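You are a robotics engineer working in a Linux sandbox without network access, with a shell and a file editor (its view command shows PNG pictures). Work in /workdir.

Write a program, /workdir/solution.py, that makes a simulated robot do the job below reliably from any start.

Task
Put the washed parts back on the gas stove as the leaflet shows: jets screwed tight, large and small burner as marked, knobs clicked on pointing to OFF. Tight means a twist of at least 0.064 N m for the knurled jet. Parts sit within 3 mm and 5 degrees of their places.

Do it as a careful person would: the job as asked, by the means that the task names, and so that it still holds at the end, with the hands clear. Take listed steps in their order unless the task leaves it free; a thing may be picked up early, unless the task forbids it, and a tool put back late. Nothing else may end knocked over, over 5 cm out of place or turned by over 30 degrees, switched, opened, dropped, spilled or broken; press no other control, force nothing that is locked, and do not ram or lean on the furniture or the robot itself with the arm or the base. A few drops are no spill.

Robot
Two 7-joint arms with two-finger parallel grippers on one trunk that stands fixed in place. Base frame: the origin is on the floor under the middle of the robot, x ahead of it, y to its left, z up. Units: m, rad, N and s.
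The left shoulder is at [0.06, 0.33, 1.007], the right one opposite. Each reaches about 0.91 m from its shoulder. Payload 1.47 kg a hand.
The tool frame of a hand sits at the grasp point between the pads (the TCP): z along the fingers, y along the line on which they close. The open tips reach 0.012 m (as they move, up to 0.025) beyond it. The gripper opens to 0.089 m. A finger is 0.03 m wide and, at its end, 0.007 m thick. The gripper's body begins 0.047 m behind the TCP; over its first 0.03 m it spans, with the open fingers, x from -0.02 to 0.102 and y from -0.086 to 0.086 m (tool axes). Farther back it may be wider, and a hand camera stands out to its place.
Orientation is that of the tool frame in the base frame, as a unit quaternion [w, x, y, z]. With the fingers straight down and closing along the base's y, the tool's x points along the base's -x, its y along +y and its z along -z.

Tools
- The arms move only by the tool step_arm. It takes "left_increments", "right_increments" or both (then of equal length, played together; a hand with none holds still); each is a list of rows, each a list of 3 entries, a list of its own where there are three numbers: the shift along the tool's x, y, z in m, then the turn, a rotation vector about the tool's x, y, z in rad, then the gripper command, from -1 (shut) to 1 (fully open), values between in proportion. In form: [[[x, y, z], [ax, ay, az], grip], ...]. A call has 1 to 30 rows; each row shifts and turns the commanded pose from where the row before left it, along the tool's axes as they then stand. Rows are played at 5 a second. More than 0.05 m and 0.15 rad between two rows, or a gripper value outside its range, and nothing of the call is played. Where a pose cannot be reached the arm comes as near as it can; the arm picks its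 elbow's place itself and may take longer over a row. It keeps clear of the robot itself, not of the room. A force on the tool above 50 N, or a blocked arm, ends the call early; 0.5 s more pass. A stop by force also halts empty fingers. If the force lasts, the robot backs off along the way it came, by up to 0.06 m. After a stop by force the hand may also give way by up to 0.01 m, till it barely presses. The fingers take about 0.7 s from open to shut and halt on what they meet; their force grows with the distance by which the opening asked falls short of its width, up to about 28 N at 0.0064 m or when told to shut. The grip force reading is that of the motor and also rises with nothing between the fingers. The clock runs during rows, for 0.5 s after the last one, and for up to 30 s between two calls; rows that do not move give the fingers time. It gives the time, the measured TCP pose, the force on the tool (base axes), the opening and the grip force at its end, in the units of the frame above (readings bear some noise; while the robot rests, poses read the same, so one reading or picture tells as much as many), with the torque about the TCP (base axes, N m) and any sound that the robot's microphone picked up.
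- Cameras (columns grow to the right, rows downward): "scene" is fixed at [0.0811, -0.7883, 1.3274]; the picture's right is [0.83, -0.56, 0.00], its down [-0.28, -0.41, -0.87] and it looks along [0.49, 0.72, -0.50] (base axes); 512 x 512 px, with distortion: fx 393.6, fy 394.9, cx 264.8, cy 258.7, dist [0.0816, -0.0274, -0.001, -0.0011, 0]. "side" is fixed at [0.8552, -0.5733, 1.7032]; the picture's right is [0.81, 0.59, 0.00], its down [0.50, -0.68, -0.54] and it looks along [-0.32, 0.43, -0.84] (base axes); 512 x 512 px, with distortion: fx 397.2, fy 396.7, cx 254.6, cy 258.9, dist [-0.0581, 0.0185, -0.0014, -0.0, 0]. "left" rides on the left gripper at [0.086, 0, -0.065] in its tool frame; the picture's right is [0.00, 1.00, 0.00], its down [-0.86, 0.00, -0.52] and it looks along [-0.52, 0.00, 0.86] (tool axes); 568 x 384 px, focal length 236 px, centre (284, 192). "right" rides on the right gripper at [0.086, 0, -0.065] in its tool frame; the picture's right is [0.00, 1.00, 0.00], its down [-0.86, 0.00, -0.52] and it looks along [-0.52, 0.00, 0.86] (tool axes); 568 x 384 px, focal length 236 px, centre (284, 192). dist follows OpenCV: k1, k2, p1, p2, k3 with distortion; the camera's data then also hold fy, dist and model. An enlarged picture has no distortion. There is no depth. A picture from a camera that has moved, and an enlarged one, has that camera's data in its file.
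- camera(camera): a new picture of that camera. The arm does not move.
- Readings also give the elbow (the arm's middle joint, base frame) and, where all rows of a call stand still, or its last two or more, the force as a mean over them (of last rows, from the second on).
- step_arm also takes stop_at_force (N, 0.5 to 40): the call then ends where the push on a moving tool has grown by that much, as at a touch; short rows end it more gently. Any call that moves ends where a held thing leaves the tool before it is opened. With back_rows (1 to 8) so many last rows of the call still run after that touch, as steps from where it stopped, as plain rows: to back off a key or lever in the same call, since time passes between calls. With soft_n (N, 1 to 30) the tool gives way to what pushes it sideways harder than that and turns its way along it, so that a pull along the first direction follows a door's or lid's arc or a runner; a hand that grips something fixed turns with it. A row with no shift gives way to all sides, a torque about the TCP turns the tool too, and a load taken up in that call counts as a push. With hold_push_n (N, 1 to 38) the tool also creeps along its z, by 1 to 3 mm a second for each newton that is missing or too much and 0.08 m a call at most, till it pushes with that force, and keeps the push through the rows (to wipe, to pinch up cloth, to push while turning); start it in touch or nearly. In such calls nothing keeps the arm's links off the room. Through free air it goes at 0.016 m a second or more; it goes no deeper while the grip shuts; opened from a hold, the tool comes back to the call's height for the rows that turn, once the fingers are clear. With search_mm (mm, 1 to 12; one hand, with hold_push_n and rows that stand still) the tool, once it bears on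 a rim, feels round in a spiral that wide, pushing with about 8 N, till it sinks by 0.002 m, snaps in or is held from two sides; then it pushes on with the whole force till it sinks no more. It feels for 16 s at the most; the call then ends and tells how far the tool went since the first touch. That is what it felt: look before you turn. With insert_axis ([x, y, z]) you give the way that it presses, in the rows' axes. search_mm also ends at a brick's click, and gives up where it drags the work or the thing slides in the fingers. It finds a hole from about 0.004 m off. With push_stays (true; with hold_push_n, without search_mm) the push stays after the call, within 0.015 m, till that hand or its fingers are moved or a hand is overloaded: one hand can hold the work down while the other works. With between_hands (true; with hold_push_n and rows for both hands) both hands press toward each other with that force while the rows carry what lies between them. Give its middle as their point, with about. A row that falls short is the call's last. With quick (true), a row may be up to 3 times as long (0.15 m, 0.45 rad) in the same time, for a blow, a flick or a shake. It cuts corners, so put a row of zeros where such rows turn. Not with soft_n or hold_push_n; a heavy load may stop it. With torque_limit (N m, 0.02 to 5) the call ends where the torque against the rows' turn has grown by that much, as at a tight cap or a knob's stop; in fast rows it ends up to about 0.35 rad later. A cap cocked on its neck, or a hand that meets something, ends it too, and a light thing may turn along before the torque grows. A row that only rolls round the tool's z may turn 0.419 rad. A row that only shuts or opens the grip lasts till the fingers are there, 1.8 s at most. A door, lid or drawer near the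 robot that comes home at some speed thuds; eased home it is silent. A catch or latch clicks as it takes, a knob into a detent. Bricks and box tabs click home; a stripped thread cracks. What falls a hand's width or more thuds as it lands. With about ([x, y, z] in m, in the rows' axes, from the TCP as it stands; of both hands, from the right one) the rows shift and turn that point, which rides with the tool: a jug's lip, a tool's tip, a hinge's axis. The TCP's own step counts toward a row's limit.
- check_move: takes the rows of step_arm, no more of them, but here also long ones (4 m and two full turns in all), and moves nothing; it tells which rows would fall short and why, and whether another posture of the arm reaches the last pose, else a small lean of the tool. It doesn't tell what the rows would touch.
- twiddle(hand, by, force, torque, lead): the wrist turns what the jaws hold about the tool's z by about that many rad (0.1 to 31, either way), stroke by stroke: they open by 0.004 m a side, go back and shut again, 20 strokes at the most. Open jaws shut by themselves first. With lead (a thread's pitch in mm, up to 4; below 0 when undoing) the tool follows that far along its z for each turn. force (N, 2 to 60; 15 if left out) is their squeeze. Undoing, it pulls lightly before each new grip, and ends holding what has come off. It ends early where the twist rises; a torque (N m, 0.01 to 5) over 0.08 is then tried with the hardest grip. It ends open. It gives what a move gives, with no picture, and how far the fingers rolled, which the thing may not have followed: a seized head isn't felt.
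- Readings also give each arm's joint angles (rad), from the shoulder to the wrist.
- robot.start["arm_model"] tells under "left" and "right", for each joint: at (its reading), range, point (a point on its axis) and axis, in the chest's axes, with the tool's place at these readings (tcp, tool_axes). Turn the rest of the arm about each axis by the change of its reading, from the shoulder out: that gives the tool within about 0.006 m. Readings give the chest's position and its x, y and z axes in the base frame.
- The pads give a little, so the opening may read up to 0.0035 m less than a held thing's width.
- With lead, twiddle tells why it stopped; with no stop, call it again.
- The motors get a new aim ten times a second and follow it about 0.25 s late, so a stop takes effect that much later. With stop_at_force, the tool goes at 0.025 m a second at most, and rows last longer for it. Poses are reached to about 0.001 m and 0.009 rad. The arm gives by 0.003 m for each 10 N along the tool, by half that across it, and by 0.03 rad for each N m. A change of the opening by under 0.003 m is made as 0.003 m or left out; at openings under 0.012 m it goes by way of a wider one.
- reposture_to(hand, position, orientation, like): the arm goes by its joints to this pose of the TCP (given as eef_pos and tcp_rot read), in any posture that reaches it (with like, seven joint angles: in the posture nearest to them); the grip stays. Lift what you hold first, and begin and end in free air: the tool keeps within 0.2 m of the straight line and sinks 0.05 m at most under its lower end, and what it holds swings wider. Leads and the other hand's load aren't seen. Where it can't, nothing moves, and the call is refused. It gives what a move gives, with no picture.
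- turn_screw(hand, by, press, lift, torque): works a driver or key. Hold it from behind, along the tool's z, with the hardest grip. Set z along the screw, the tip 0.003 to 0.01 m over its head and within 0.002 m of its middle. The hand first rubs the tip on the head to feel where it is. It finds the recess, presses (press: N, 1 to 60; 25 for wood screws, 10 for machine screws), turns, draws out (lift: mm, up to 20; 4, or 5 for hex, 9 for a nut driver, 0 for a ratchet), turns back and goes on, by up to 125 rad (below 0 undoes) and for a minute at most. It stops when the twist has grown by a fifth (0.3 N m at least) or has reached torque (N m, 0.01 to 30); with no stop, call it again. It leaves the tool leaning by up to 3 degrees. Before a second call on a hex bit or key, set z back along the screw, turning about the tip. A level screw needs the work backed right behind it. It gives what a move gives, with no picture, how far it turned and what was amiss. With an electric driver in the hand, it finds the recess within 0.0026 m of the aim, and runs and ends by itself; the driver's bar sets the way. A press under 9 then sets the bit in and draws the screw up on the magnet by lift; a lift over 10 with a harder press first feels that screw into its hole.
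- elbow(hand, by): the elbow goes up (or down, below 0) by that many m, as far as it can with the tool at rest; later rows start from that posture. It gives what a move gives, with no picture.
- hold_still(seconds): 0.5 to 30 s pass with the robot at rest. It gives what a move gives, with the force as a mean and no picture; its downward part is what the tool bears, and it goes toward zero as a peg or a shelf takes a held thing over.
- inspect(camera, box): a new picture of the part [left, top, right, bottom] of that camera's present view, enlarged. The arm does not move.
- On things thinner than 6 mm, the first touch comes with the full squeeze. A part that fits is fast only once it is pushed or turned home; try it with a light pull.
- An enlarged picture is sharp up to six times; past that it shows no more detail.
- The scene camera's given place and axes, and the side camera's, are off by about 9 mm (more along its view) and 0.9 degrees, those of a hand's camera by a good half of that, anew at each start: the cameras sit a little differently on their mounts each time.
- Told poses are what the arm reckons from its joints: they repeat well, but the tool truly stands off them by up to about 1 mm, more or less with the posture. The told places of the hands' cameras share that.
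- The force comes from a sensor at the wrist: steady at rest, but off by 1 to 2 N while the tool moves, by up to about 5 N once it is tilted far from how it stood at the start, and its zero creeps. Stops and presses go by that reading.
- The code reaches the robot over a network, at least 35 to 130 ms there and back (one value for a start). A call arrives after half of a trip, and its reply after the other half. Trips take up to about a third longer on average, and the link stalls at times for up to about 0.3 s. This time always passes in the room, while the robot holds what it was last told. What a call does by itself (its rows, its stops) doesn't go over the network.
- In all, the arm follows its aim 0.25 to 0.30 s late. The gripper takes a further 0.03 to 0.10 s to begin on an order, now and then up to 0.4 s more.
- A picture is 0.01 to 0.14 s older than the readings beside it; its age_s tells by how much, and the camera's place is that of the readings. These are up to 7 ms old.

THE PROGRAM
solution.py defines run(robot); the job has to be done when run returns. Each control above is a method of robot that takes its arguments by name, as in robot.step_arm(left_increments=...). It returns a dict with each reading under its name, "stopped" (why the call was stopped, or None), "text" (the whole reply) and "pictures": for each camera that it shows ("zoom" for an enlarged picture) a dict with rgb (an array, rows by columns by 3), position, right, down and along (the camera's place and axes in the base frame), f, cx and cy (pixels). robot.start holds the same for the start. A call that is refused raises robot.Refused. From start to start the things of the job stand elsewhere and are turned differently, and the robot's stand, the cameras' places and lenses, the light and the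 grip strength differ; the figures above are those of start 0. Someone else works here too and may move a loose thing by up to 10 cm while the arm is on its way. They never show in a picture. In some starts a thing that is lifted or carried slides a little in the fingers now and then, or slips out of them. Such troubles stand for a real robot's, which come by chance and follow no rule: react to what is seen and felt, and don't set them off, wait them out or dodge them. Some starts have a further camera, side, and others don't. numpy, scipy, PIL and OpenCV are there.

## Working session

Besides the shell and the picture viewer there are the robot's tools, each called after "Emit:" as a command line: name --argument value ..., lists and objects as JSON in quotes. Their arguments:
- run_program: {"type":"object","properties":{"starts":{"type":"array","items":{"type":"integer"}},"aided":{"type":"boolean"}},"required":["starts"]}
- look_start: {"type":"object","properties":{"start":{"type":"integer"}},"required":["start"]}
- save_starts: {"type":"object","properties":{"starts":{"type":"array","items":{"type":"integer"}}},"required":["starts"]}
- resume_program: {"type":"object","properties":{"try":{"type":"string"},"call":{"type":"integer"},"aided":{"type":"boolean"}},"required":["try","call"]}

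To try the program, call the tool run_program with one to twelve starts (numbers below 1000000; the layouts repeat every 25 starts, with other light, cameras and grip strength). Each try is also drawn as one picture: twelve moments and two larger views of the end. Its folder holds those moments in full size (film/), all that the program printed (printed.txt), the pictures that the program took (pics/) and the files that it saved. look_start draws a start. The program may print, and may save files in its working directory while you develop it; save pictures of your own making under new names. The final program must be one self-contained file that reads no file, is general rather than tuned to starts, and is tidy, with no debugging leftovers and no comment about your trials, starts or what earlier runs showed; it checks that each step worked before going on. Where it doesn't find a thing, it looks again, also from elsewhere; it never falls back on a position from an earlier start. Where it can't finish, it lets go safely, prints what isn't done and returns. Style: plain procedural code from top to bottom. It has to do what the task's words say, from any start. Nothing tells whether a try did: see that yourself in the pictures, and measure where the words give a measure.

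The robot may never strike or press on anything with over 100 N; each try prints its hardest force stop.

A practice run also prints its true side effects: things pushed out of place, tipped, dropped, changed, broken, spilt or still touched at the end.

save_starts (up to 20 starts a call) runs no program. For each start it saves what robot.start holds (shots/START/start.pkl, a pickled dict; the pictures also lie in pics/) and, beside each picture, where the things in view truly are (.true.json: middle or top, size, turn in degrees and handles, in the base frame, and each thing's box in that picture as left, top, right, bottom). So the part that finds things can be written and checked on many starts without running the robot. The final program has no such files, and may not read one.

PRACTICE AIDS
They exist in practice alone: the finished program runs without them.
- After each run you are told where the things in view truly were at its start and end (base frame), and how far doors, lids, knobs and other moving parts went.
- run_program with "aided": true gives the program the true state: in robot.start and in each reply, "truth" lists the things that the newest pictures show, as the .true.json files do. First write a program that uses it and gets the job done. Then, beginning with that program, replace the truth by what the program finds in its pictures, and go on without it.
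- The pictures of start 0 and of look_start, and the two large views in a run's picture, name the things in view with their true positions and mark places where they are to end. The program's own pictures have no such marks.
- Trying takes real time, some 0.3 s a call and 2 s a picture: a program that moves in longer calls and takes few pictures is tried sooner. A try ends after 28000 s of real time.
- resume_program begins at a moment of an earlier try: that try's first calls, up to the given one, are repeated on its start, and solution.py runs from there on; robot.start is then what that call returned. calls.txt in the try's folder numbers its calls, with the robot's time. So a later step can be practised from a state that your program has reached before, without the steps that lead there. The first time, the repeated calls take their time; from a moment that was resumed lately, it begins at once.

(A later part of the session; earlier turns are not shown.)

```bash
cd /workdir; ls; wc -l p*.py dbg.py; cat mk.sh; cat p1_head.py p2_vision.py
```

```text
ba.py
ba2.py
body.py
col.py
dbg.py
det.py
dry.py
dry2.py
dry_a.txt
dry_b.txt
dv.py
dv2.py
exp.py
exp2.py
exp3.py
idn.py
kfit.py
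lg.sh
lib0.py
mk.sh
mont.py
mounts.pkl
off.py
old_p7.txt
p1_head.py
p2_vision.py
p3_motion.py
p4_find.py
p5_scene.py
p6_plan.py
p7_handle.py
pics
ptest.py
ql.sh
rh.py
runs
shots
sol_021.py
solution.py
st.py
st2.py
start0
sub.py
t1.py
t2.py
t3.py
t4.py
t5.py
t6.py
t7.py
t8.py
tr.py
v0.py
  103 p1_head.py
  311 p2_vision.py
  245 p3_motion.py
  110 p4_find.py
  193 p5_scene.py
  161 p6_plan.py
  487 p7_handle.py
   41 ptest.py
   54 dbg.py
 1705 total
#!/bin/bash
# usage: mk.sh [extra.py]  (dev build)
cd /workdir && cat p1_head.py p2_vision.py p3_motion.py p4_find.py p5_scene.py p6_plan.py $(ls p7_*.py 2>/dev/null) dbg.py "$@" > solution.py && python -c "import ast;ast.parse(open('solution.py').read())"
"""Put the washed parts back on the two-burner gas stove, in the order of its leaflet."""
import contextlib
import functools
import itertools

import cv2
import numpy as np
from scipy.optimize import least_squares
from scipy.spatial.transform import Rotation

MM = 0.001
UP = np.array([0.0, 0.0, 1.0])
CELL = 2 * MM  # of the height map
HEADROOM = 0.012  # between the travelling hand or its load and the things under it

# The robot.
FULL_OPENING = 0.0888
MAX_STRETCH = 0.638  # shoulder to wrist; the straight arm measures 0.649
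MAX_TWIST = 160  # degrees between the camera's side of the hand and the way out from the shoulder
CAMERA_AT = np.array([0.086, 0.0, -0.065])  # tool frame
CAMERA_LOOKS = np.array([-0.5182, 0.0, 0.8553])
LOOK_DOWN = 31.2  # tilt of the tool at which its camera looks straight down

# Shapes in mm. A part's frame has its origin in the middle of its underside and z up its axis.
# "outline" is the cut (radius, height) of the turned body, "blocks" are (x0, x1, y0, y1, z0, z1).
SHAPES = {
    "post": dict(outline=[(0, 0), (13, 0), (13, 13), (12, 14), (5.1, 14), (4.1, 13), (4.1, 3), (0, 3)]),
    "stem": dict(outline=[(0, 0), (3, 0), (3, 15.2), (2.2, 16), (0, 16)]),
    "jet": dict(outline=[(0, 0), (2.8, 0), (3.5, 0.7), (3.5, 5.5), (6.5, 5.5), (7.2, 6.6), (7.2, 16.4), (6.5, 17.5),
                         (0.7, 17.5), (0.7, 16), (0, 16)]),
    "dish": dict(outline=[(13.8, 0), (68, 0), (68, 13), (66.2, 13), (63.6, 4), (13.8, 3)]),
    "large base": dict(outline=[(13.7, 0), (18, 0), (18, 19), (29, 25), (29, 30), (23.4, 30), (23.4, 33), (22.4, 34),
                                (21.4, 34), (20.7, 30), (13.7, 30)]),
    "small base": dict(outline=[(13.7, 0), (18, 0), (18, 19), (22, 25), (22, 30), (16.4, 30), (16.4, 33), (15.4, 34),
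                                (14.4, 34), (13.7, 30)]),
    "large ring": dict(outline=[(24.8, 0), (28.8, 0), (29, 10.2), (28.2, 11), (24.8, 11), (24.1, 10.2), (24.1, 0.7)]),
    "small ring": dict(outline=[(17.8, 0), (21.8, 0), (22, 10.2), (21.2, 11), (17.8, 11), (17.1, 10.2), (17.1, 0.7)]),
    "large cap": dict(outline=[(0, 0), (22.2, 0), (23.4, 1.2), (23.4, 5.7), (29.4, 5.7), (29.4, 10.4), (28.4, 11.6),
                               (0, 11.7)]),
    "small cap": dict(outline=[(0, 0), (15.2, 0), (16.4, 1.2), (16.4, 5.7), (22.4, 5.7), (22.4, 10.4), (21.4, 11.6),
                               (0, 11.7)]),
    "support": dict(outline=[(69.2, 1), (75.8, 1), (75.8, 8), (69.2, 8)],
                    blocks=[(22, 76, -3.5, 3.5, 56, 64), (69.5, 76, -3.5, 3.5, 8, 64)], copies=4),
    "knob": dict(outline=[(4.2, 0), (18, 0), (18, 6), (16.9, 7.1), (0, 7.1), (0, 6), (3.3, 6), (3.3, 0.9)],
                 blocks=[(-16.5, 16.5, -4.9, 4.9, 7.1, 20.9), (2.6, 15.2, -1.9, 1.9, 20.9, 21.1)]),
}
# Where a part's colour is judged: radius and height as shares of its own.
SKINS = dict(jet=(0.4, 0.6), dish=(0.6, 0.3), base=(0.88, 0.88), ring=(0.91, 1.0), cap=(0.88, 1.0), support=(0.95, 0.12),
             knob=(0.7, 0.36))

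# The stove, in its own frame: the origin lies on its top between the burners, x points to its back.
WORKTOP_GUESS = 0.74  # where the search for the stove begins; the height is then measured
FREE_AIR = WORKTOP_GUESS + 0.26  # from this height on the hand is well above everything
TABLE, MAT = -0.068, -0.058
POSTS = [(0, 0.0917, 0), (0, -0.0917, 0)]
STEMS = [(-0.126, 0.046, 0), (-0.126, -0.046, 0)]
LABELS = [(-0.13, 0.13, 0), (-0.13, -0.13, 0)]
# Flat things round it as (x0, x1, y0, y1, top): mat, jet holder, gas inlet and the stove's body.
SLABS = [(-0.244, 0.106, -0.485, 0.485, MAT), (-0.222, -0.196, -0.042, 0.042, MAT + 0.006),
         (0.08, 0.1, -0.16, -0.11, -0.015), (-0.159, 0.081, -0.19, 0.19, 0.0)]
LEAFLET = (0.12, 0.33)  # it leans back from behind this x, within this y to either side
STOPOVERS = [(-0.125, 0.165), (-0.125, -0.165), (-0.11, 0.12), (-0.11, -0.12), (-0.08, 0.0)]

# Ways to search the worktop: the camera's places, the levels on which parts are sought, and how far round the mat.
FIRST_SEARCH = dict(rows=(-0.25, -0.1, 0.03), columns=(0.36, 0.12, -0.12, -0.36), height=0.31, levels=[MAT], reach=0.06)
WIDE_SEARCH = dict(rows=(-0.33, -0.2, -0.07, 0.06), columns=(0.48, 0.24, 0.04, -0.04, -0.24, -0.48), height=0.26,
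                   levels=[MAT, 0], reach=0.16)

STOCK = {"support": 2, "dish": 2, "large base": 1, "small base": 1, "large ring": 1, "small ring": 1, "large cap": 1,
         "small cap": 1, "knob": 2, "jet": 2}

# How each part is held (mm, degrees): the band of heights that the pads should cover, how low a finger may reach
# (within what span of its middle), the tilts of the tool against the part's axis, the width between the pads, where
# they sit (along the tool's x and y) if off the axis, and the turns of the whole grip (about the part's x and z).
GRIPS = dict(
    jet=dict(band=(6, 16), lowest=4.2, tilts=(0, 10, 20, 30, -10, 86, 90, 176, 180, -176), width=15),
    dish=dict(band=(7, 13), lowest=5.5, tilts=(0,), width=5, off=[(0, 66), (0, -66)]),
    base=dict(band=(25, 30), lowest=10, tilts=(0, 10, 20, 30, 40, -10)),
    ring=dict(band=(2, 10), lowest=1.5, tilts=(0, 10, 17, 24, 30, -10)),
    cap=dict(band=(6, 10.5), lowest=1.5, tilts=(0, 10, 17, 24, 30, -10)),
    support=dict(band=(56, 64), lowest=44, tilts=(0, 10, 20, 30, 40, 50), width=7, off=[(-45, 0)]),
    knob=dict(band=(16, 21.5), lowest=15.5, tilts=(0,), width=10, turns=[(0, 0), (0, 180)]),
)
# Grips that only serve to get a part out of an awkward place, to a stopover on the stove's top.
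MAKESHIFT_GRIPS = dict(
    jet=[dict(band=(8, 15), lowest=-20, tilts=(-20, 62, 74, 106, 118, 152, 164, -164), width=15),
         dict(band=(6.25, 11.25), lowest=-20, tilts=(90,), width=17.5, turns=[(90, 0)])],
    knob=[dict(band=(16, 21.5), lowest=15.5, span=4.5, tilts=(12, -12, 24, -24), width=10, turns=[(0, 0), (0, 180)]),
          dict(band=(2, 6), lowest=1.2, tilts=(0, 12), width=36, turns=[(0, yaw) for yaw in range(0, 360, 30)])],
)

# How each part sits on the stove (mm): the piece it goes on or round, the height of its underside over the stove's
# top, and how far above that place it first meets the piece.
SEATS = dict(jet=("post", 11.3, 3), dish=("post", 0, 26), base=("post", 3, 23), ring=("base", 33, 4), cap=("ring", 38.3, 6),
             support=("dish", -1, 52), knob=("stem", 3, 13))
JET_PITCH, JET_TURNS = 1 * MM, 3
TIGHT = 0.075  # N m
NUDGES = [(0, 0), (0, 0), (1.5, 0), (-1.5, 0), (0, 1.5), (0, -1.5)]  # mm, tried in turn if a part jams on its way down
MAX_TRIES = 8  # moves of a part toward one seat
LOOK_BACK = dict(support=0.03, dish=0.05)
# The edge scores from which a fit counts: for a part that is searched for, and for one seen just where it is expected.
SURE = dict(jet=0.33, dish=0.48, base=0.39, ring=0.36, cap=0.42, support=0.41, knob=0.35)
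LIKELY = dict(jet=0.25, dish=0.33, base=0.3, ring=0.28, cap=0.25, support=0.38, knob=0.3)


# ---------------------------------------------------------------- geometry

def turn(vector):
    return Rotation.from_rotvec(vector).as_matrix()


def unit(v):
    return v / np.maximum(np.linalg.norm(v, axis=-1, keepdims=True), 1e-12)


def swing(a, b):
    """The shortest rotation that takes direction a to direction b."""
    axis = np.cross(a, b)
    if np.linalg.norm(axis) < 1e-9:
        return np.eye(3) if a @ b > 0 else turn(np.pi * unit(np.cross(a, [0.6, 0.8, 0.1])))
    return turn(unit(axis) * np.arctan2(np.linalg.norm(axis), a @ b))


def lean(rot):
    """Angle in degrees between a part's axis and the vertical."""
    return np.degrees(np.arccos(np.clip(rot[2, 2], -1, 1)))


def tip_reach(opening):
    """How far the finger tips reach beyond the TCP at this opening."""
    return np.sqrt(0.055 ** 2 - (opening / 2 - 0.009) ** 2) - 0.030


def lattice(low, high, step):
    """Points that fill a box, its faces included."""
    ticks = [np.linspace(a, b, int(np.ceil(abs(b - a) / step - 1e-6)) + 1) for a, b in zip(low, high)]
    return np.stack(np.meshgrid(*ticks), axis=-1).reshape(-1, 3)


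def make_model(shape):
    """Edge points with their tangents, and a look-up table of the solid, for one shape."""
    outline = np.array(shape["outline"], float) * MM
    radius, height = outline.max(axis=0)
    points, tangents, blocks, cloud = [], [], [], []
    for first, second in zip(outline, np.roll(outline, 1, axis=0)):
        for r, h in np.linspace(first, second, int(np.linalg.norm(first - second) / (3 * MM)) + 1, endpoint=False):
            a = np.linspace(0, 2 * np.pi, int(r / (0.5 * MM)) + 12, endpoint=False)
            cloud.append(np.c_[r * np.cos(a), r * np.sin(a), np.full(len(a), h)])
    for r, h in outline[outline[:, 0] > 0]:
        a = np.linspace(0, 2 * np.pi, int(np.clip(90 * np.sqrt(r / radius), 16, 90)), endpoint=False)
        points.append(np.c_[r * np.cos(a), r * np.sin(a), np.full(len(a), h)])
        tangents.append(np.c_[-np.sin(a), np.cos(a), np.zeros(len(a))])
    copies = shape.get("copies", 1)
    for block in np.array(shape.get("blocks", []), float).reshape(-1, 3, 2) * MM:
        height = max(height, block[2, 1])
        for k in range(copies):
            spin = turn(UP * 2 * np.pi * k / copies)
            low, high = np.sort(spin @ block, axis=1).T
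            blocks.append((low, high))
            cloud.append(lattice(low, high, 3 * MM))
            for axis in range(3):
                count = int((high - low)[axis] / (radius / 12))
                for corner in range(4 * (count > 1)):
                    edge = np.tile(low, (count, 1))
                    edge[:, axis] += (high - low)[axis] * (np.arange(count) + 0.5) / count
                    for other, upper in (((axis + 1) % 3, corner & 1), ((axis + 2) % 3, corner & 2)):
                        if upper:
                            edge[:, other] = high[other]
                    points.append(edge)
                    tangents.append(np.tile(np.eye(3)[axis], (count, 1)))
    solid = np.zeros((int(height / 1e-4) + 6, int(radius / 1e-4) + 6), np.uint8)
    cv2.fillPoly(solid, [np.round(outline / 1e-4).astype(np.int32) + [0, 1]], 1)
    walls = [(a, b) for a, b in zip(outline, outline[1:]) if b[1] - a[1] > 3 * MM and abs(a[0] - b[0]) < MM]
    return dict(points=np.vstack(points), tangents=np.vstack(tangents), blocks=blocks, walls=walls,
                cloud=np.vstack(cloud), solid=cv2.erode(solid, np.ones((5, 5))) > 0, radius=radius, height=height)


MODELS = {kind: make_model(shape) for kind, shape in SHAPES.items()}


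def middle(part):
    return part["pos"] + part["rot"][:, 2] * MODELS[part["kind"]]["height"] / 2


def blocked(points, eye, low, high):
    """Which of the lines from the points to the eye pass through the box."""
    ray = eye - points + 1e-12
    a, b = (low - points) / ray, (high - points) / ray
    return np.maximum(np.minimum(a, b).max(axis=1), 0) < np.minimum(np.maximum(a, b).min(axis=1), 1)


def behind_stove(stove, points, eye):
    """Which of the points the stove's body hides from the eye."""
    x0, x1, y0, y1, top = SLABS[-1]
    points, eye = (points - stove["pos"]) @ stove["rot"], (eye - stove["pos"]) @ stove["rot"]
    return blocked(points, eye, np.array([x0, y0, MAT]), np.array([x1, y1, top - 4 * MM]))


def visible_edges(part, view):
    """The part's edge points and tangents (base frame) that neither the part, the stove nor the fingers hide."""
    model = MODELS[part["kind"]]
    eye = (view["eye"] - part["pos"]) @ part["rot"]
    points, tangents = [model["points"]], [model["tangents"]]
    bearing, distance = np.arctan2(eye[1], eye[0]), np.hypot(eye[0], eye[1])
    for (r, h0), (_, h1) in model["walls"]:
        if distance > r + 0.15 * abs(eye[2]):
            h = np.linspace(h0, h1, 2 + int(10 * (h1 - h0) / model["radius"] * distance / np.linalg.norm(eye)))[1:-1]
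            for a in bearing + np.arccos(r / distance) * np.array([-1, 1]):
                points.append(np.c_[np.full(len(h), r * np.cos(a)), np.full(len(h), r * np.sin(a)), h])
                tangents.append(np.tile(UP, (len(h), 1)))
    points, tangents = np.vstack(points), np.vstack(tangents)
    depth = min(2 * model["radius"] + model["height"], 1.2 * model["height"] / max(abs(unit(eye)[2]), 0.05))
    ray = points[:, None] + unit(eye - points)[:, None] * (depth * np.linspace(0.1, 1, 36) ** 2)[:, None]
    rows, cols = model["solid"].shape
    seen = ~model["solid"][np.clip(ray[..., 2] / 1e-4 + 1, 0, rows - 1).astype(int),
                           np.minimum(np.hypot(ray[..., 0], ray[..., 1]) / 1e-4, cols - 1).astype(int)].any(axis=1)
    points, tangents = points[seen], tangents[seen]
    for low, high in model["blocks"]:
        seen = ~blocked(points, eye, low + 1e-4, high - 1e-4)
        points, tangents = points[seen], tangents[seen]
    points, tangents = part["pos"] + points @ part["rot"].T, tangents @ part["rot"].T
    tcp, rot = view["tool"]
    local, eye = (points - tcp) @ rot, (view["eye"] - tcp) @ rot
    half, tip = view["opening"] / 2, tip_reach(view["opening"])
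    seen = ~behind_stove(view["stove"], points, view["eye"]) if view["stove"] else np.ones(len(points), bool)
    for side in (-1, 1):
        for outer, end in ((0.008, tip), (0.016, tip - 0.007), (0.045, tip - 0.04)):
            y0, y1 = sorted((side * half, side * (half + outer)))
            seen &= ~blocked(local, eye, np.array([-0.016, y0, -0.08]), np.array([0.016, y1, end]))
    return points[seen], tangents[seen]


# ---------------------------------------------------------------- pictures

def mounted(picture, mount):
    """The camera's true place and axes, given how it sits off its told mount (shift, turn)."""
    axes = Rotation.from_matrix(np.array([picture["right"], picture["down"], picture["along"]])).as_matrix()
    return np.asarray(picture["position"]) + mount[:3] @ axes, turn(mount[3:]) @ axes


def project(view, points):
    d = (points - view["eye"]) @ view["axes"].T
    return d[..., :2] / np.maximum(d[..., 2:], 1e-3) * view["f"] + view["centre"]


def on_level(view, pixels, z):
    """Where the sight lines through the pixels meet the level z."""
    d = (np.asarray(pixels, float) - view["centre"]) / view["f"]
    ray = d @ view["axes"][:2] + view["axes"][2]
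    return view["eye"] + ray * (z - view["eye"][2]) / np.minimum(ray[..., 2:], -1e-3)


def colours(view, points):
    """The picture's colours at the points; nan for those outside it."""
    pixels = project(view, points).reshape(len(points), -1, 2).astype(np.float32)
    found = cv2.remap(view["smooth"], pixels, None, cv2.INTER_LINEAR, borderValue=[np.nan] * 3)
    return found.reshape(points.shape)


def make_view(picture, hand):
    """A picture by the hand's camera with its edge points, found to a fraction of a pixel."""
    smooth = cv2.GaussianBlur(picture["rgb"].astype(np.float32), (0, 0), 0.9)
    gx, gy = cv2.Sobel(smooth, cv2.CV_32F, 1, 0) / 8, cv2.Sobel(smooth, cv2.CV_32F, 0, 1) / 8
    a, b = (gx * gx - gy * gy).sum(axis=2), 2 * (gx * gy).sum(axis=2)
    a, b = cv2.GaussianBlur(a, (0, 0), 0.6), cv2.GaussianBlur(b, (0, 0), 0.6)
    size, angle = np.sqrt(np.hypot(a, b)), np.arctan2(b, a) / 2
    normal = np.dstack([np.cos(angle), np.sin(angle)])
    grid = np.dstack(np.meshgrid(*(np.arange(n, dtype=np.float32) for n in size.shape[::-1])))
    ahead, behind = (cv2.remap(size, grid + s * normal, None, cv2.INTER_LINEAR) for s in (1, -1))
    noise = max(float(np.median(size)), 0.5)
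    ridge = (size >= ahead) & (size > behind) & (size > 2 * noise)
    ridge[:2] = ridge[-2:] = ridge[:, :2] = ridge[:, -2:] = False
    size, ahead, behind, normal = size[ridge], ahead[ridge], behind[ridge], normal[ridge]
    spots = grid[ridge] + normal * (0.5 * (behind - ahead) / (ahead + behind - 2 * size))[:, None]
    index = np.zeros(ridge.shape, np.float32)
    index[ridge] = 1 + np.arange(len(spots))
    index = np.where(ridge, index, cv2.dilate(index, np.ones((2, 2)))).astype(int)
    eye, axes = mounted(picture, hand["mount"])
    return dict(picture=picture, smooth=smooth, eye=eye + hand["bias"], axes=axes, f=picture["f"],
                centre=np.array([picture["cx"], picture["cy"]]) - 0.5, index=index,
                tool=(hand["at"], hand["axes"]), opening=hand["opening"], stove=hand["stove"],
                spots=np.vstack([[0, 0], spots]), normals=np.vstack([[1, 0], normal]),
                weights=np.r_[0, 1 - (2 * noise / size) ** 1.2])


def match_edges(view, points, tangents, spread):
    """For each model edge point: how far along its normal the picture's edges lie, and how sure that is."""
    pixels = project(view, points)
    rows, cols = view["index"].shape
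    inside = (pixels > 3).all(axis=1) & (pixels < [cols - 4, rows - 4]).all(axis=1)
    points, tangents, pixels = points[inside], tangents[inside], pixels[inside]
    along = unit(project(view, points + 1e-4 * tangents) - pixels)
    normal = np.c_[-along[:, 1], along[:, 0]]
    local = (points - view["eye"]) @ view["axes"].T
    scale = view["f"] / local[:, 2]
    sigma = max(spread * view["f"] / np.linalg.norm(local.sum(axis=0) / max(len(local), 1) + 1e-3), 0.8)
    steps = np.arange(-np.ceil(2.3 * sigma), np.ceil(2.3 * sigma) + 1)
    probe = np.rint(pixels[:, None] + normal[:, None] * steps[:, None]).astype(int)
    hit = view["index"][np.clip(probe[..., 1], 0, rows - 1), np.clip(probe[..., 0], 0, cols - 1)]
    i, j = np.nonzero(hit)
    hit = hit[i, j]
    gap = ((view["spots"][hit] - pixels[i]) * normal[i]).sum(axis=1)
    agree = (view["normals"][hit] * normal[i]).sum(axis=1) ** 2
    weight = view["weights"][hit] * agree ** 12 * np.exp(-0.5 * (gap / sigma) ** 2)
    total = np.bincount(i, weight, len(points))
    best = np.zeros(len(points))
    np.maximum.at(best, i, weight)
    offset = np.bincount(i, weight * gap, len(points)) / (total + 1e-9)
    slope = np.c_[normal, -(normal * local[:, :2]).sum(axis=1) / local[:, 2]] @ view["axes"]
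    return points, slope, offset / scale, best, scale / sigma


def edge_score(part, views):
    """Share (0 to 1) of the part's visible edges that the pictures show where they should be."""
    found = [match_edges(view, *visible_edges(part, view), 0.2 * MM)[3] for view in views]
    found = np.concatenate(found)
    return found.sum() / max(len(found), 40)


def settle(part, views, spread, slack, frame=np.eye(3)):
    """Slide a part's model onto the edges in the pictures, from about `spread` away.

    slack holds how far it may well be off along and about the frame's x, y and z."""
    part = dict(part)
    both = np.kron(np.eye(2), frame)
    firmness = both / np.maximum(np.array(slack, float), 1e-6) ** 2 @ both.T
    moved = np.zeros(6)
    while True:
        edges = [visible_edges(part, view) for view in views]
        for _ in range(3):
            centre = middle(part)
            lhs, rhs = firmness, -firmness @ moved
            for view, (points, tangents) in zip(views, edges):
                points, slope, offset, sure, sharpness = match_edges(view, points, tangents, spread)
                jacobian = np.c_[slope, np.cross(points - centre, slope)]
                weighted = jacobian * (0.3 * sure * sharpness ** 2)[:, None]
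                lhs, rhs = lhs + weighted.T @ jacobian, rhs + weighted.T @ offset
            step = 1.3 * np.linalg.solve(lhs + 0.3 * firmness, rhs)
            moved += step
            spin = turn(step[3:])
            part.update(pos=centre + step[:3] + spin @ (part["pos"] - centre), rot=spin @ part["rot"])
            edges = [(centre + step[:3] + (p - centre) @ spin.T, t @ spin.T) for p, t in edges]
        if spread < 0.16 * MM:
            part["score"] = edge_score(part, views)
            return part
        spread *= 0.55


def fit(guesses, views, spread, slack, frame=np.eye(3)):
    """The best fit from several guesses, polished by small shakes out of near misses."""
    best = max((settle(guess, views, spread, slack, frame) for guess in guesses), key=lambda p: p["score"])
    axes = views[-1]["axes"]
    for shift in np.vstack([axes[:2], -axes[:2], 3 * axes[2], -3 * axes[2]]) * 0.8 * MM:
        shift = frame @ (shift @ frame * (np.array(slack[:3]) > 0.5 * MM))
        other = settle(dict(best, pos=best["pos"] + shift), views, 0.4 * MM, slack, frame)
        if other["score"] > best["score"]:
            best = other
    return best


def edge_maps(view, cell):
    """Coarse maps of where the picture has edges, one map for each of twelve directions."""
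    store = view.setdefault("maps", {})
    if cell not in store:
        rows, cols = view["index"].shape
        maps = np.zeros((12, rows // cell + 1, cols // cell + 1), np.float32)
        u, v = np.clip((view["spots"] + 0.5) // cell, 0, None).astype(int).T
        angle = np.arctan2(view["normals"][:, 1], view["normals"][:, 0])
        for k in range(12):
            np.maximum.at(maps[k], (v, u), view["weights"] * np.cos(angle - k * np.pi / 12) ** 24)
            maps[k] = 0.75 * cv2.dilate(maps[k], np.ones((3, 3))) + 0.25 * cv2.dilate(maps[k], np.ones((2, 2)))
        store[cell] = maps
    return store[cell]


def sightings(guess, view, radius, count=1, level=True):
    """The best places, within the radius, to which the guess can be shifted to fit the picture's edges.

    With level it keeps its height; without, it keeps its distance from the camera."""
    centre = middle(guess)
    depth = (centre - view["eye"]) @ view["axes"][2]
    points, tangents = visible_edges(guess, view)
    if len(points) < 20 or depth < 0.03:
        return []
    points, tangents = points[::1 + len(points) // 220], tangents[::1 + len(points) // 220]
    cell = max(1, int(round(0.7 * MM * view["f"] / depth)))
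    maps = edge_maps(view, cell)
    pixels = project(view, points)
    along = project(view, points + 1e-4 * tangents) - pixels
    bins = np.rint(np.arctan2(along[:, 0], -along[:, 1]) * 12 / np.pi).astype(int) % 12
    home = project(view, centre)
    offsets = np.rint((pixels - home) / cell).astype(int)
    span = radius * view["f"] / depth
    u0, v0 = np.maximum((home - span) // cell, 0).astype(int)
    u1, v1 = np.minimum((home + span) // cell + 1, maps.shape[:0:-1]).astype(int)
    pad = np.abs(offsets).max()
    if u1 <= u0 or v1 <= v0 or pad > 600:
        return []
    maps = np.pad(maps, ((0, 0), (pad, pad), (pad, pad)))
    votes = np.zeros((v1 - v0, u1 - u0), np.float32)
    for k, (du, dv) in zip(bins, offsets + pad):
        votes += maps[k, v0 + dv:v1 + dv, u0 + du:u1 + du]
    votes = cv2.GaussianBlur(votes, (0, 0), 0.7) / len(bins)
    found = []
    for _ in range(count):
        _, score, _, (u, v) = cv2.minMaxLoc(votes)
        cv2.circle(votes, (u, v), 5, 0, -1)
        pixel = (np.array([u + u0, v + v0]) + 0.5) * cell - 0.5
        if level:
            shift = on_level(view, pixel, centre[2]) - centre
        else:
            shift = (pixel - home) / view["f"] * depth @ view["axes"][:2]
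        found.append(dict(guess, pos=guess["pos"] + shift, score=score))
    return found
```

```bash
cd /workdir; cat p3_motion.py p4_find.py
```

```text
# ---------------------------------------------------------------- arm motion

class Trouble(Exception):
    """A step did not work out."""


def tool_rot(heading, tilt):
    """Fingers down with the camera's side toward the heading, then the tips swung that way by the tilt (degrees)."""
    return turn(UP * np.radians(heading)) @ np.diag([1.0, -1.0, -1.0]) @ turn([0, np.radians(tilt), 0])


def heading_of(rot):
    return np.degrees(np.arctan2(rot[0, 1], -rot[1, 1]))


def tilt_of(rot):
    return np.degrees(np.arctan2(rot[2, 0], -rot[2, 2]))


def wrapped(angle):
    return (angle + 180) % 360 - 180


def outward(hand, point):
    """The heading from the hand's shoulder to a point."""
    return np.degrees(np.arctan2(point[1] - hand["shoulder"][1], point[0] - hand["shoulder"][0]))


def dot(a, b):
    return (a * b).sum(axis=-1, keepdims=True)


def posture(hand, pos, rot):
    """For tool poses: the distance from shoulder to wrist, and the wrist's swivel, bend and twist in degrees."""
    z = rot[..., 2]
    flange = pos - 0.2467 * z - hand["shoulder"]
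    forearm = flange
    stretch = np.linalg.norm(flange - 0.076 * unit(flange - dot(flange, z) * z), axis=-1)
    for _ in range(3):
        ahead = unit(forearm - dot(forearm, z) * z)
        wrist = flange - 0.076 * ahead
        span = np.linalg.norm(wrist, axis=-1, keepdims=True)
        dip = np.arccos(np.clip((0.0347 + span ** 2) / (0.7024 * span), -1, 1)) + 0.2225
        dip -= np.arcsin(wrist[..., 2:] / span)
        out = unit(wrist * [1, 1, 0])
        forearm, under = out * np.cos(dip) - UP * np.sin(dip), -out * np.sin(dip) - UP * np.cos(dip)
    swivel = np.arctan2(dot(z, np.cross(UP, out)), dot(z, under))
    bend = np.arccos(np.clip(dot(z, forearm), -1, 1))
    twist = np.arctan2(dot(ahead, rot[..., 1]), dot(ahead, rot[..., 0]))
    return (stretch, *np.degrees([swivel, bend, twist])[..., 0])


def strain(hand, pos, rot, slack=0):
    """How awkward tool poses are for the arm: about 0 when easy, infinite past its limits and the slack (mm, degrees)."""
    stretch, swivel, bend, twist = posture(hand, pos, rot)
    cost = (np.maximum(stretch - 0.6, 0) / 0.06) ** 2 + (np.maximum(35 - bend, 0) / 20) ** 2
    cost += (twist / 150) ** 2 + (swivel / 130) ** 2
    excess = [(0.24 - stretch) / MM, (stretch - MAX_STRETCH) / MM, 15 - bend, abs(swivel) - 125, abs(twist) - MAX_TWIST]
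    return np.where(np.max(excess, axis=0) < slack, cost, np.inf)


def within_reach(hand, pos, rot):
    """The position, drawn in toward the shoulder if the arm would fall short of it."""
    inward = unit((hand["shoulder"] - pos) * [1, 1, 0])
    for _ in range(10):
        excess = posture(hand, pos, rot)[0] - MAX_STRETCH - 3 * MM
        if excess < 0.1 * MM:
            break
        pos = pos + excess * inward
    return pos


def read(hand, reply):
    """Take over the readings of a reply."""
    name = hand["name"]
    w, x, y, z = reply[name + "_tcp_rot"]
    hand.update(at=reply[name + "_eef_pos"] + hand["bias"], axes=Rotation.from_quat([x, y, z, w]).as_matrix(),
                opening=reply[name + "_width"], force=np.array(reply[name + "_wrist_force"], float),
                torque=np.array(reply[name + "_wrist_torque"], float), joints=reply[name + "_joint angles"],
                reply=reply)


def resync(hand, share=1.0):
    """Draw the pose that the hand is believed to be told toward the one that it reads."""
    error = Rotation.from_matrix(hand["axes"] @ hand["rot"].T).as_rotvec()
    hand["pos"] = hand["pos"] + share * (hand["at"] - hand["pos"])
    hand["rot"] = turn(share * error) @ hand["rot"]


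def grip_for(opening):
    return float(np.clip(2 * opening / FULL_OPENING - 1, -1, 1))


def play(hand, poses, **options):
    """Take the hand through closely spaced poses. Returns False if it was stopped or fell short."""
    steps = []
    for (pos0, rot0), (pos, rot) in zip([(hand["pos"], hand["rot"])] + poses, poses):
        spin = Rotation.from_matrix(rot @ rot0.T).as_rotvec()
        count = int(max(np.linalg.norm(pos - pos0) / 0.045, np.linalg.norm(spin) / 0.149)) + 1
        steps += [(pos - (pos - pos0) * t, turn(-spin * t) @ rot) for t in np.arange(count)[::-1] / count]
    for first in range(0, len(steps), 30):
        rows, start = [], hand["pos"]
        for pos, rot in steps[first:first + 30]:
            rows.append([(hand["rot"].T @ (pos - hand["pos"])).tolist(),
                         Rotation.from_matrix(hand["rot"].T @ rot).as_rotvec().tolist(), hand["grip"]])
            hand["pos"], hand["rot"] = pos, rot
        reply = hand["robot"].step_arm(**{hand["name"] + "_increments": rows}, **options)
        read(hand, reply)
        trace(hand, "play", len(rows), options)
        if reply["stopped"] or "out of reach" in reply["text"]:
            way = unit(hand["pos"] - start)
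            on_line = start + way * ((hand["at"] - start) @ way)
            told = hand["rot"]
            resync(hand)
            if "stop_at_force" in options and np.linalg.norm(on_line - hand["at"]) < 3 * MM:
                hand["pos"], hand["rot"] = on_line, told
            return False
    return True


def line(hand, pos, rot=None, step=0.035, start=None):
    """Poses along a straight line, as far as the arm reaches; the wrist turns the way that keeps clear of its stop."""
    pos0, rot0 = start or (hand["pos"], hand["rot"])
    rot = rot0 if rot is None else rot
    twist0 = wrapped(heading_of(rot0) - outward(hand, pos0))
    if np.allclose(rot0, hand["rot"]):
        twist0 += 360 * np.round((hand["side"] * np.degrees(hand["joints"][6]) - twist0) / 360)
    sweep = outward(hand, pos) + wrapped(heading_of(rot) - outward(hand, pos)) - outward(hand, pos0) - twist0
    spin = UP * np.radians(0 if rot is rot0 else sweep)
    rest = Rotation.from_matrix((turn(spin) @ rot0).T @ rot).as_rotvec()
    count = int(max(np.linalg.norm(pos - pos0) / step, (np.linalg.norm(spin) + np.linalg.norm(rest)) / 0.145)) + 1
    poses = [(pos0 + (pos - pos0) * t, turn(spin * t) @ rot0 @ turn(rest * t)) for t in np.arange(1, count + 1) / count]
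    return [(within_reach(hand, *pose), pose[1]) for pose in poses]


def ways_to(hand, pos, rot):
    """Lists of poses that lead to a pose: the straight way, then ways with the tool more and more upright meanwhile."""
    start = (hand["pos"], hand["rot"])
    yield [start] + line(hand, pos, rot, 0.03)
    for most in (35, 20, 0):
        first, last = ((p, tool_rot(heading_of(r), min(tilt_of(r), most))) for p, r in (start, (pos, rot)))
        yield [start] + line(hand, *first) + line(hand, *last, 0.03, first) + line(hand, pos, rot, 0.03, last)


def least_bend(hand, poses):
    """How near to straight the wrist comes at these poses; passing through straight would flip it over."""
    return posture(hand, *map(np.array, zip(*poses)))[2].min()


def follow(hand, *legs, free=True):
    """Move along lists of poses, with a pause after each, and come to rest; free tells that nothing holds the hand."""
    poses = [pose for leg in legs for pose in leg + leg[-1:]]
    if not play(hand, poses + poses[-1:] * 2):
        raise Trouble("the %s arm was stopped on its way" % hand["name"])
    if free and np.linalg.norm(hand["at"] - hand["pos"]) > 1.5 * MM:
        resync(hand, 0.5)


def move(hand, pos, rot=None, step=0.035):
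    follow(hand, line(hand, pos, rot, step))


def rise(hand, z):
    """Go straight up to that height, if the hand is lower."""
    if hand["pos"][2] < z:
        move(hand, np.r_[hand["pos"][:2], z], step=0.02)


def feel(hand, pos, force, step):
    """Go straight up or down to a position until something pushes back. Returns whether it got there."""
    plumb = (np.r_[pos[:2], hand["pos"][2]], hand["rot"])
    return play(hand, line(hand, pos, step=step, start=plumb), stop_at_force=force)


def elbow_out(hand):
    """How far the elbow stands to the side of the upright plane through shoulder and wrist."""
    out = unit((hand["at"] - 0.25 * hand["axes"][:, 2] - hand["shoulder"]) * [1, 1, 0])
    return np.cross(UP, out) @ (hand["reply"][hand["name"] + "_elbow"] - hand["shoulder"])


def unwind(hand, limit):
    """Restore the arm's usual posture, elbow on top, if the upper arm has turned past the limit; posture() counts on it."""
    robot, side = hand["robot"], hand["side"]
    if hand["holds"]:
        if abs(elbow_out(hand)) > 0.1:
            read(hand, robot.elbow(hand=hand["name"], by=0.2))
            trace(hand, "play", 0, "ELBOW")
    elif abs(hand["joints"][2]) > limit or hand["joints"][5] < 0:
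        if hand["pos"][2] < FREE_AIR:
            play(hand, line(hand, np.r_[hand["pos"][:2], FREE_AIR], step=0.02))
        if hand["pos"][2] > FREE_AIR - 0.08:
            pos, rot = hand["pos"], hand["rot"]
            _, swivel, bend, twist = posture(hand, pos, rot)
            like = np.radians([-side * outward(hand, pos - 0.25 * rot[:, 2]), 15, 0, 110, -side * swivel, bend, side * twist])
            with contextlib.suppress(robot.Refused):
                read(hand, robot.reposture_to(hand=hand["name"], position=(pos - hand["bias"]).tolist(), like=like.tolist(),
                                              orientation=np.roll(Rotation.from_matrix(rot).as_quat(), 1).tolist()))
                resync(hand)
            trace(hand, "play", 0, "REPOSTURE")


def fly(hand, pos, rot):
    """Make a long move through free air."""
    unwind(hand, 0.3)
    move(hand, pos, rot)


def set_jaws(hand, opening):
    """Open the jaws that wide, or with 0 shut them on what lies between."""
    hand["grip"] = grip_for(opening)
    play(hand, [(hand["pos"], hand["rot"])] * 2)


def photograph(hand, point, radius):
    """An enlarged view of what lies within the radius of a point, through the hand's camera."""
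    rot = hand["axes"]
    told = dict(position=hand["at"] + rot @ CAMERA_AT, right=rot[:, 1], along=rot @ CAMERA_LOOKS,
                down=np.cross(rot @ CAMERA_LOOKS, rot[:, 1]))
    eye, axes = mounted(told, hand["mount"])
    local = axes @ (point - eye)
    rows, cols = hand["lens"]["rgb"].shape[:2]
    scale = hand["lens"]["f"] / max(local[2], 0.03)
    half = np.clip(radius * scale * np.linalg.norm(local) / max(local[2], 0.03), rows / 12, rows / 2)
    half = np.array([half * cols / rows, half])
    centre = np.clip(local[:2] * scale + [hand["lens"]["cx"], hand["lens"]["cy"]], half, [cols, rows] - half)
    box = np.clip(np.rint(np.r_[centre - half, centre + half]), 0, [cols, rows, cols, rows])
    picture = hand["robot"].inspect(camera=hand["name"], box=[int(n) for n in box])["pictures"]["zoom"]
    return make_view(picture, hand)


def aimed(point, rot, distance):
    """The TCP position at which the hand's camera looks at the point from that distance."""
    return point - rot @ (CAMERA_AT + CAMERA_LOOKS * distance)


def make_hand(robot, name):
    start = robot.start
    shoulder = np.array(start["chest position"]) + start["arm_model"][name]["point"][1]
    hand = dict(robot=robot, name=name, side=1 if name == "left" else -1, shoulder=shoulder, grip=1.0,
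                mount=np.zeros(6), bias=np.zeros(3), centre=0.0, lens=start["pictures"][name], stove=None, holds=None)
    read(hand, start)
    hand.update(pos=hand["at"], rot=hand["axes"])
    return hand


# ---------------------------------------------------------------- recognising parts

def family(kind):
    return kind.split()[-1]


def placed(part, points):
    """Points given in the part's frame, in the base frame."""
    return part["pos"] + np.asarray(points) @ part["rot"].T


def apart(a, b):
    """Horizontal distance between two points."""
    return np.linalg.norm((a - b)[:2])


def lowest(part):
    return placed(part, MODELS[part["kind"]]["points"])[:, 2].min()


def resting(kind, spot, rot):
    """A part turned that way with its middle over the spot and its lowest point on the spot's level."""
    part = dict(kind=kind, pos=np.zeros(3), rot=rot)
    return dict(part, pos=spot - np.r_[middle(part)[:2], lowest(part)])


def circle(part, radius, height):
    """Points round the part's axis; radius and height are shares of the part's own."""
    model, a = MODELS[part["kind"]], np.linspace(0, 2 * np.pi, 24, endpoint=False)
    return placed(part, np.c_[np.cos(a), np.sin(a), np.ones(24)]
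                  * [radius * model["radius"], radius * model["radius"], height * model["height"]])


def yellowness(rgb):
    return rgb @ [-0.55, 1.0, -0.45] / (rgb.mean(axis=-1) + 10)


def merit(part, view):
    """The fit's edge score, cut down where the colours are not those of such a part."""
    name = family(part["kind"])
    skin = colours(view, circle(part, *SKINS[name]))
    skin = skin[~np.isnan(skin[:, 0])]
    if len(skin) < 12:
        return 0.0
    brass = np.percentile(yellowness(skin), 65) - np.percentile(yellowness(view["smooth"][::8, ::8]), [25, 50])
    fits = brass[0] > 0.04 if name in ("jet", "ring") else brass[1] < 0.05
    if name == "cap":
        inner, outer = (colours(view, circle(part, radius, 1.0)) + 10 for radius in (0.35, 0.8))
        fits = fits and np.median(np.abs(np.log(np.nan_to_num(inner / outer, nan=1.0)))) < 0.25
    return part["score"] * (1.0 if fits else 0.3)


def with_pointer(knob, view):
    """The knob with its frame turned so that the white mark lies on its x; its score is cut down if it shows none."""
    def contrast(guess):
        x, y = np.meshgrid(np.linspace(6, 13, 8), [-3.6, 0, 3.6])
        left, mark, right = np.nan_to_num(colours(view, placed(guess, np.dstack([x, y, 0 * x + 21]) * MM))).mean(axis=(1, 2))
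        return mark - (left + right) / 2

    knob = max(knob, dict(knob, rot=knob["rot"] @ turn(UP * np.pi)), key=contrast)
    return knob if contrast(knob) > 45 else dict(knob, score=0.3 * knob["score"])


def poses_of(kind, spot, fine):
    """Ways in which a part may lie at a spot: few for a first search, more for a fine one."""
    if kind == "jet":
        rots = [np.eye(3), turn([np.pi, 0, 0])]
        rots += [turn(UP * np.radians(a)) @ turn([0, np.pi / 2, 0]) for a in range(0, 360, 20 if fine else 45)]
    else:
        yaws = dict(support=range(0, 90, 6 if fine else 15), knob=range(0, 180, 15 if fine else 45)).get(kind, [0])
        slopes = [5] if MODELS[kind]["radius"] > 0.05 else [13, 25] if fine else [20]
        tilts = [np.eye(3)] + [turn(np.radians(slope) * axis) for slope in slopes
                               for axis in np.array([(1, 0, 0), (0, 1, 0), (-1, 0, 0), (0, -1, 0)])]
        rots = [tilt @ turn(UP * np.radians(yaw)) for tilt in tilts for yaw in yaws]
    return [resting(kind, spot, rot) for rot in rots]


def likely_spots(kind, view, spot, radius, count):
    """Where, within the radius of a spot and on its level, a wide view seems to show such a part."""
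    if kind == "jet":
        brass = yellowness(view["smooth"])
        _, _, stats, centres = cv2.connectedComponentsWithStats((brass > np.median(brass) + 0.06).astype(np.uint8))
        sizes = stats[:, 2:4].max(axis=1) * (view["eye"][2] - spot[2]) / view["f"]
        return [np.r_[on_level(view, centre, spot[2] + 0.008)[:2], spot[2]]
                for centre, size in zip(centres, sizes) if 0.008 < size < 0.03]
    spots = []
    found = [part for guess in poses_of(kind, spot, False) for part in sightings(guess, view, radius, count)]
    for part in sorted(found, key=lambda p: -merit(p, view)):
        if merit(part, view) > 0.21 and all(apart(middle(part), s) > MODELS[kind]["radius"] for s in spots):
            spots.append(np.r_[middle(part)[:2], spot[2]])
    return spots[:count]


def identify(kind, view, spot, radius):
    """The best fit of such a part to a close view, in any pose within the radius of the spot; its score tells how good."""
    guesses = [part for guess in poses_of(kind, spot, True) for part in sightings(guess, view, radius)]
    guesses = sorted(guesses, key=lambda p: -merit(p, view))[:6]
    if not guesses:
        return dict(resting(kind, spot, np.eye(3)), score=0.0)
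    part = fit(guesses, [view], MM, [3 * MM, 3 * MM, 6 * MM, 0.15, 0.15, 0.15])
    part["score"] = merit(part, view)
    return with_pointer(part, view) if kind == "knob" else part


def refit(part, views, radius, slack):
    """A part whose pose is roughly known, fitted anew."""
    guesses = [part] + sightings(part, views[-1], radius, 2, level=slack[2] == 0)
    return fit(guesses, views, 0.8 * MM, slack)
```

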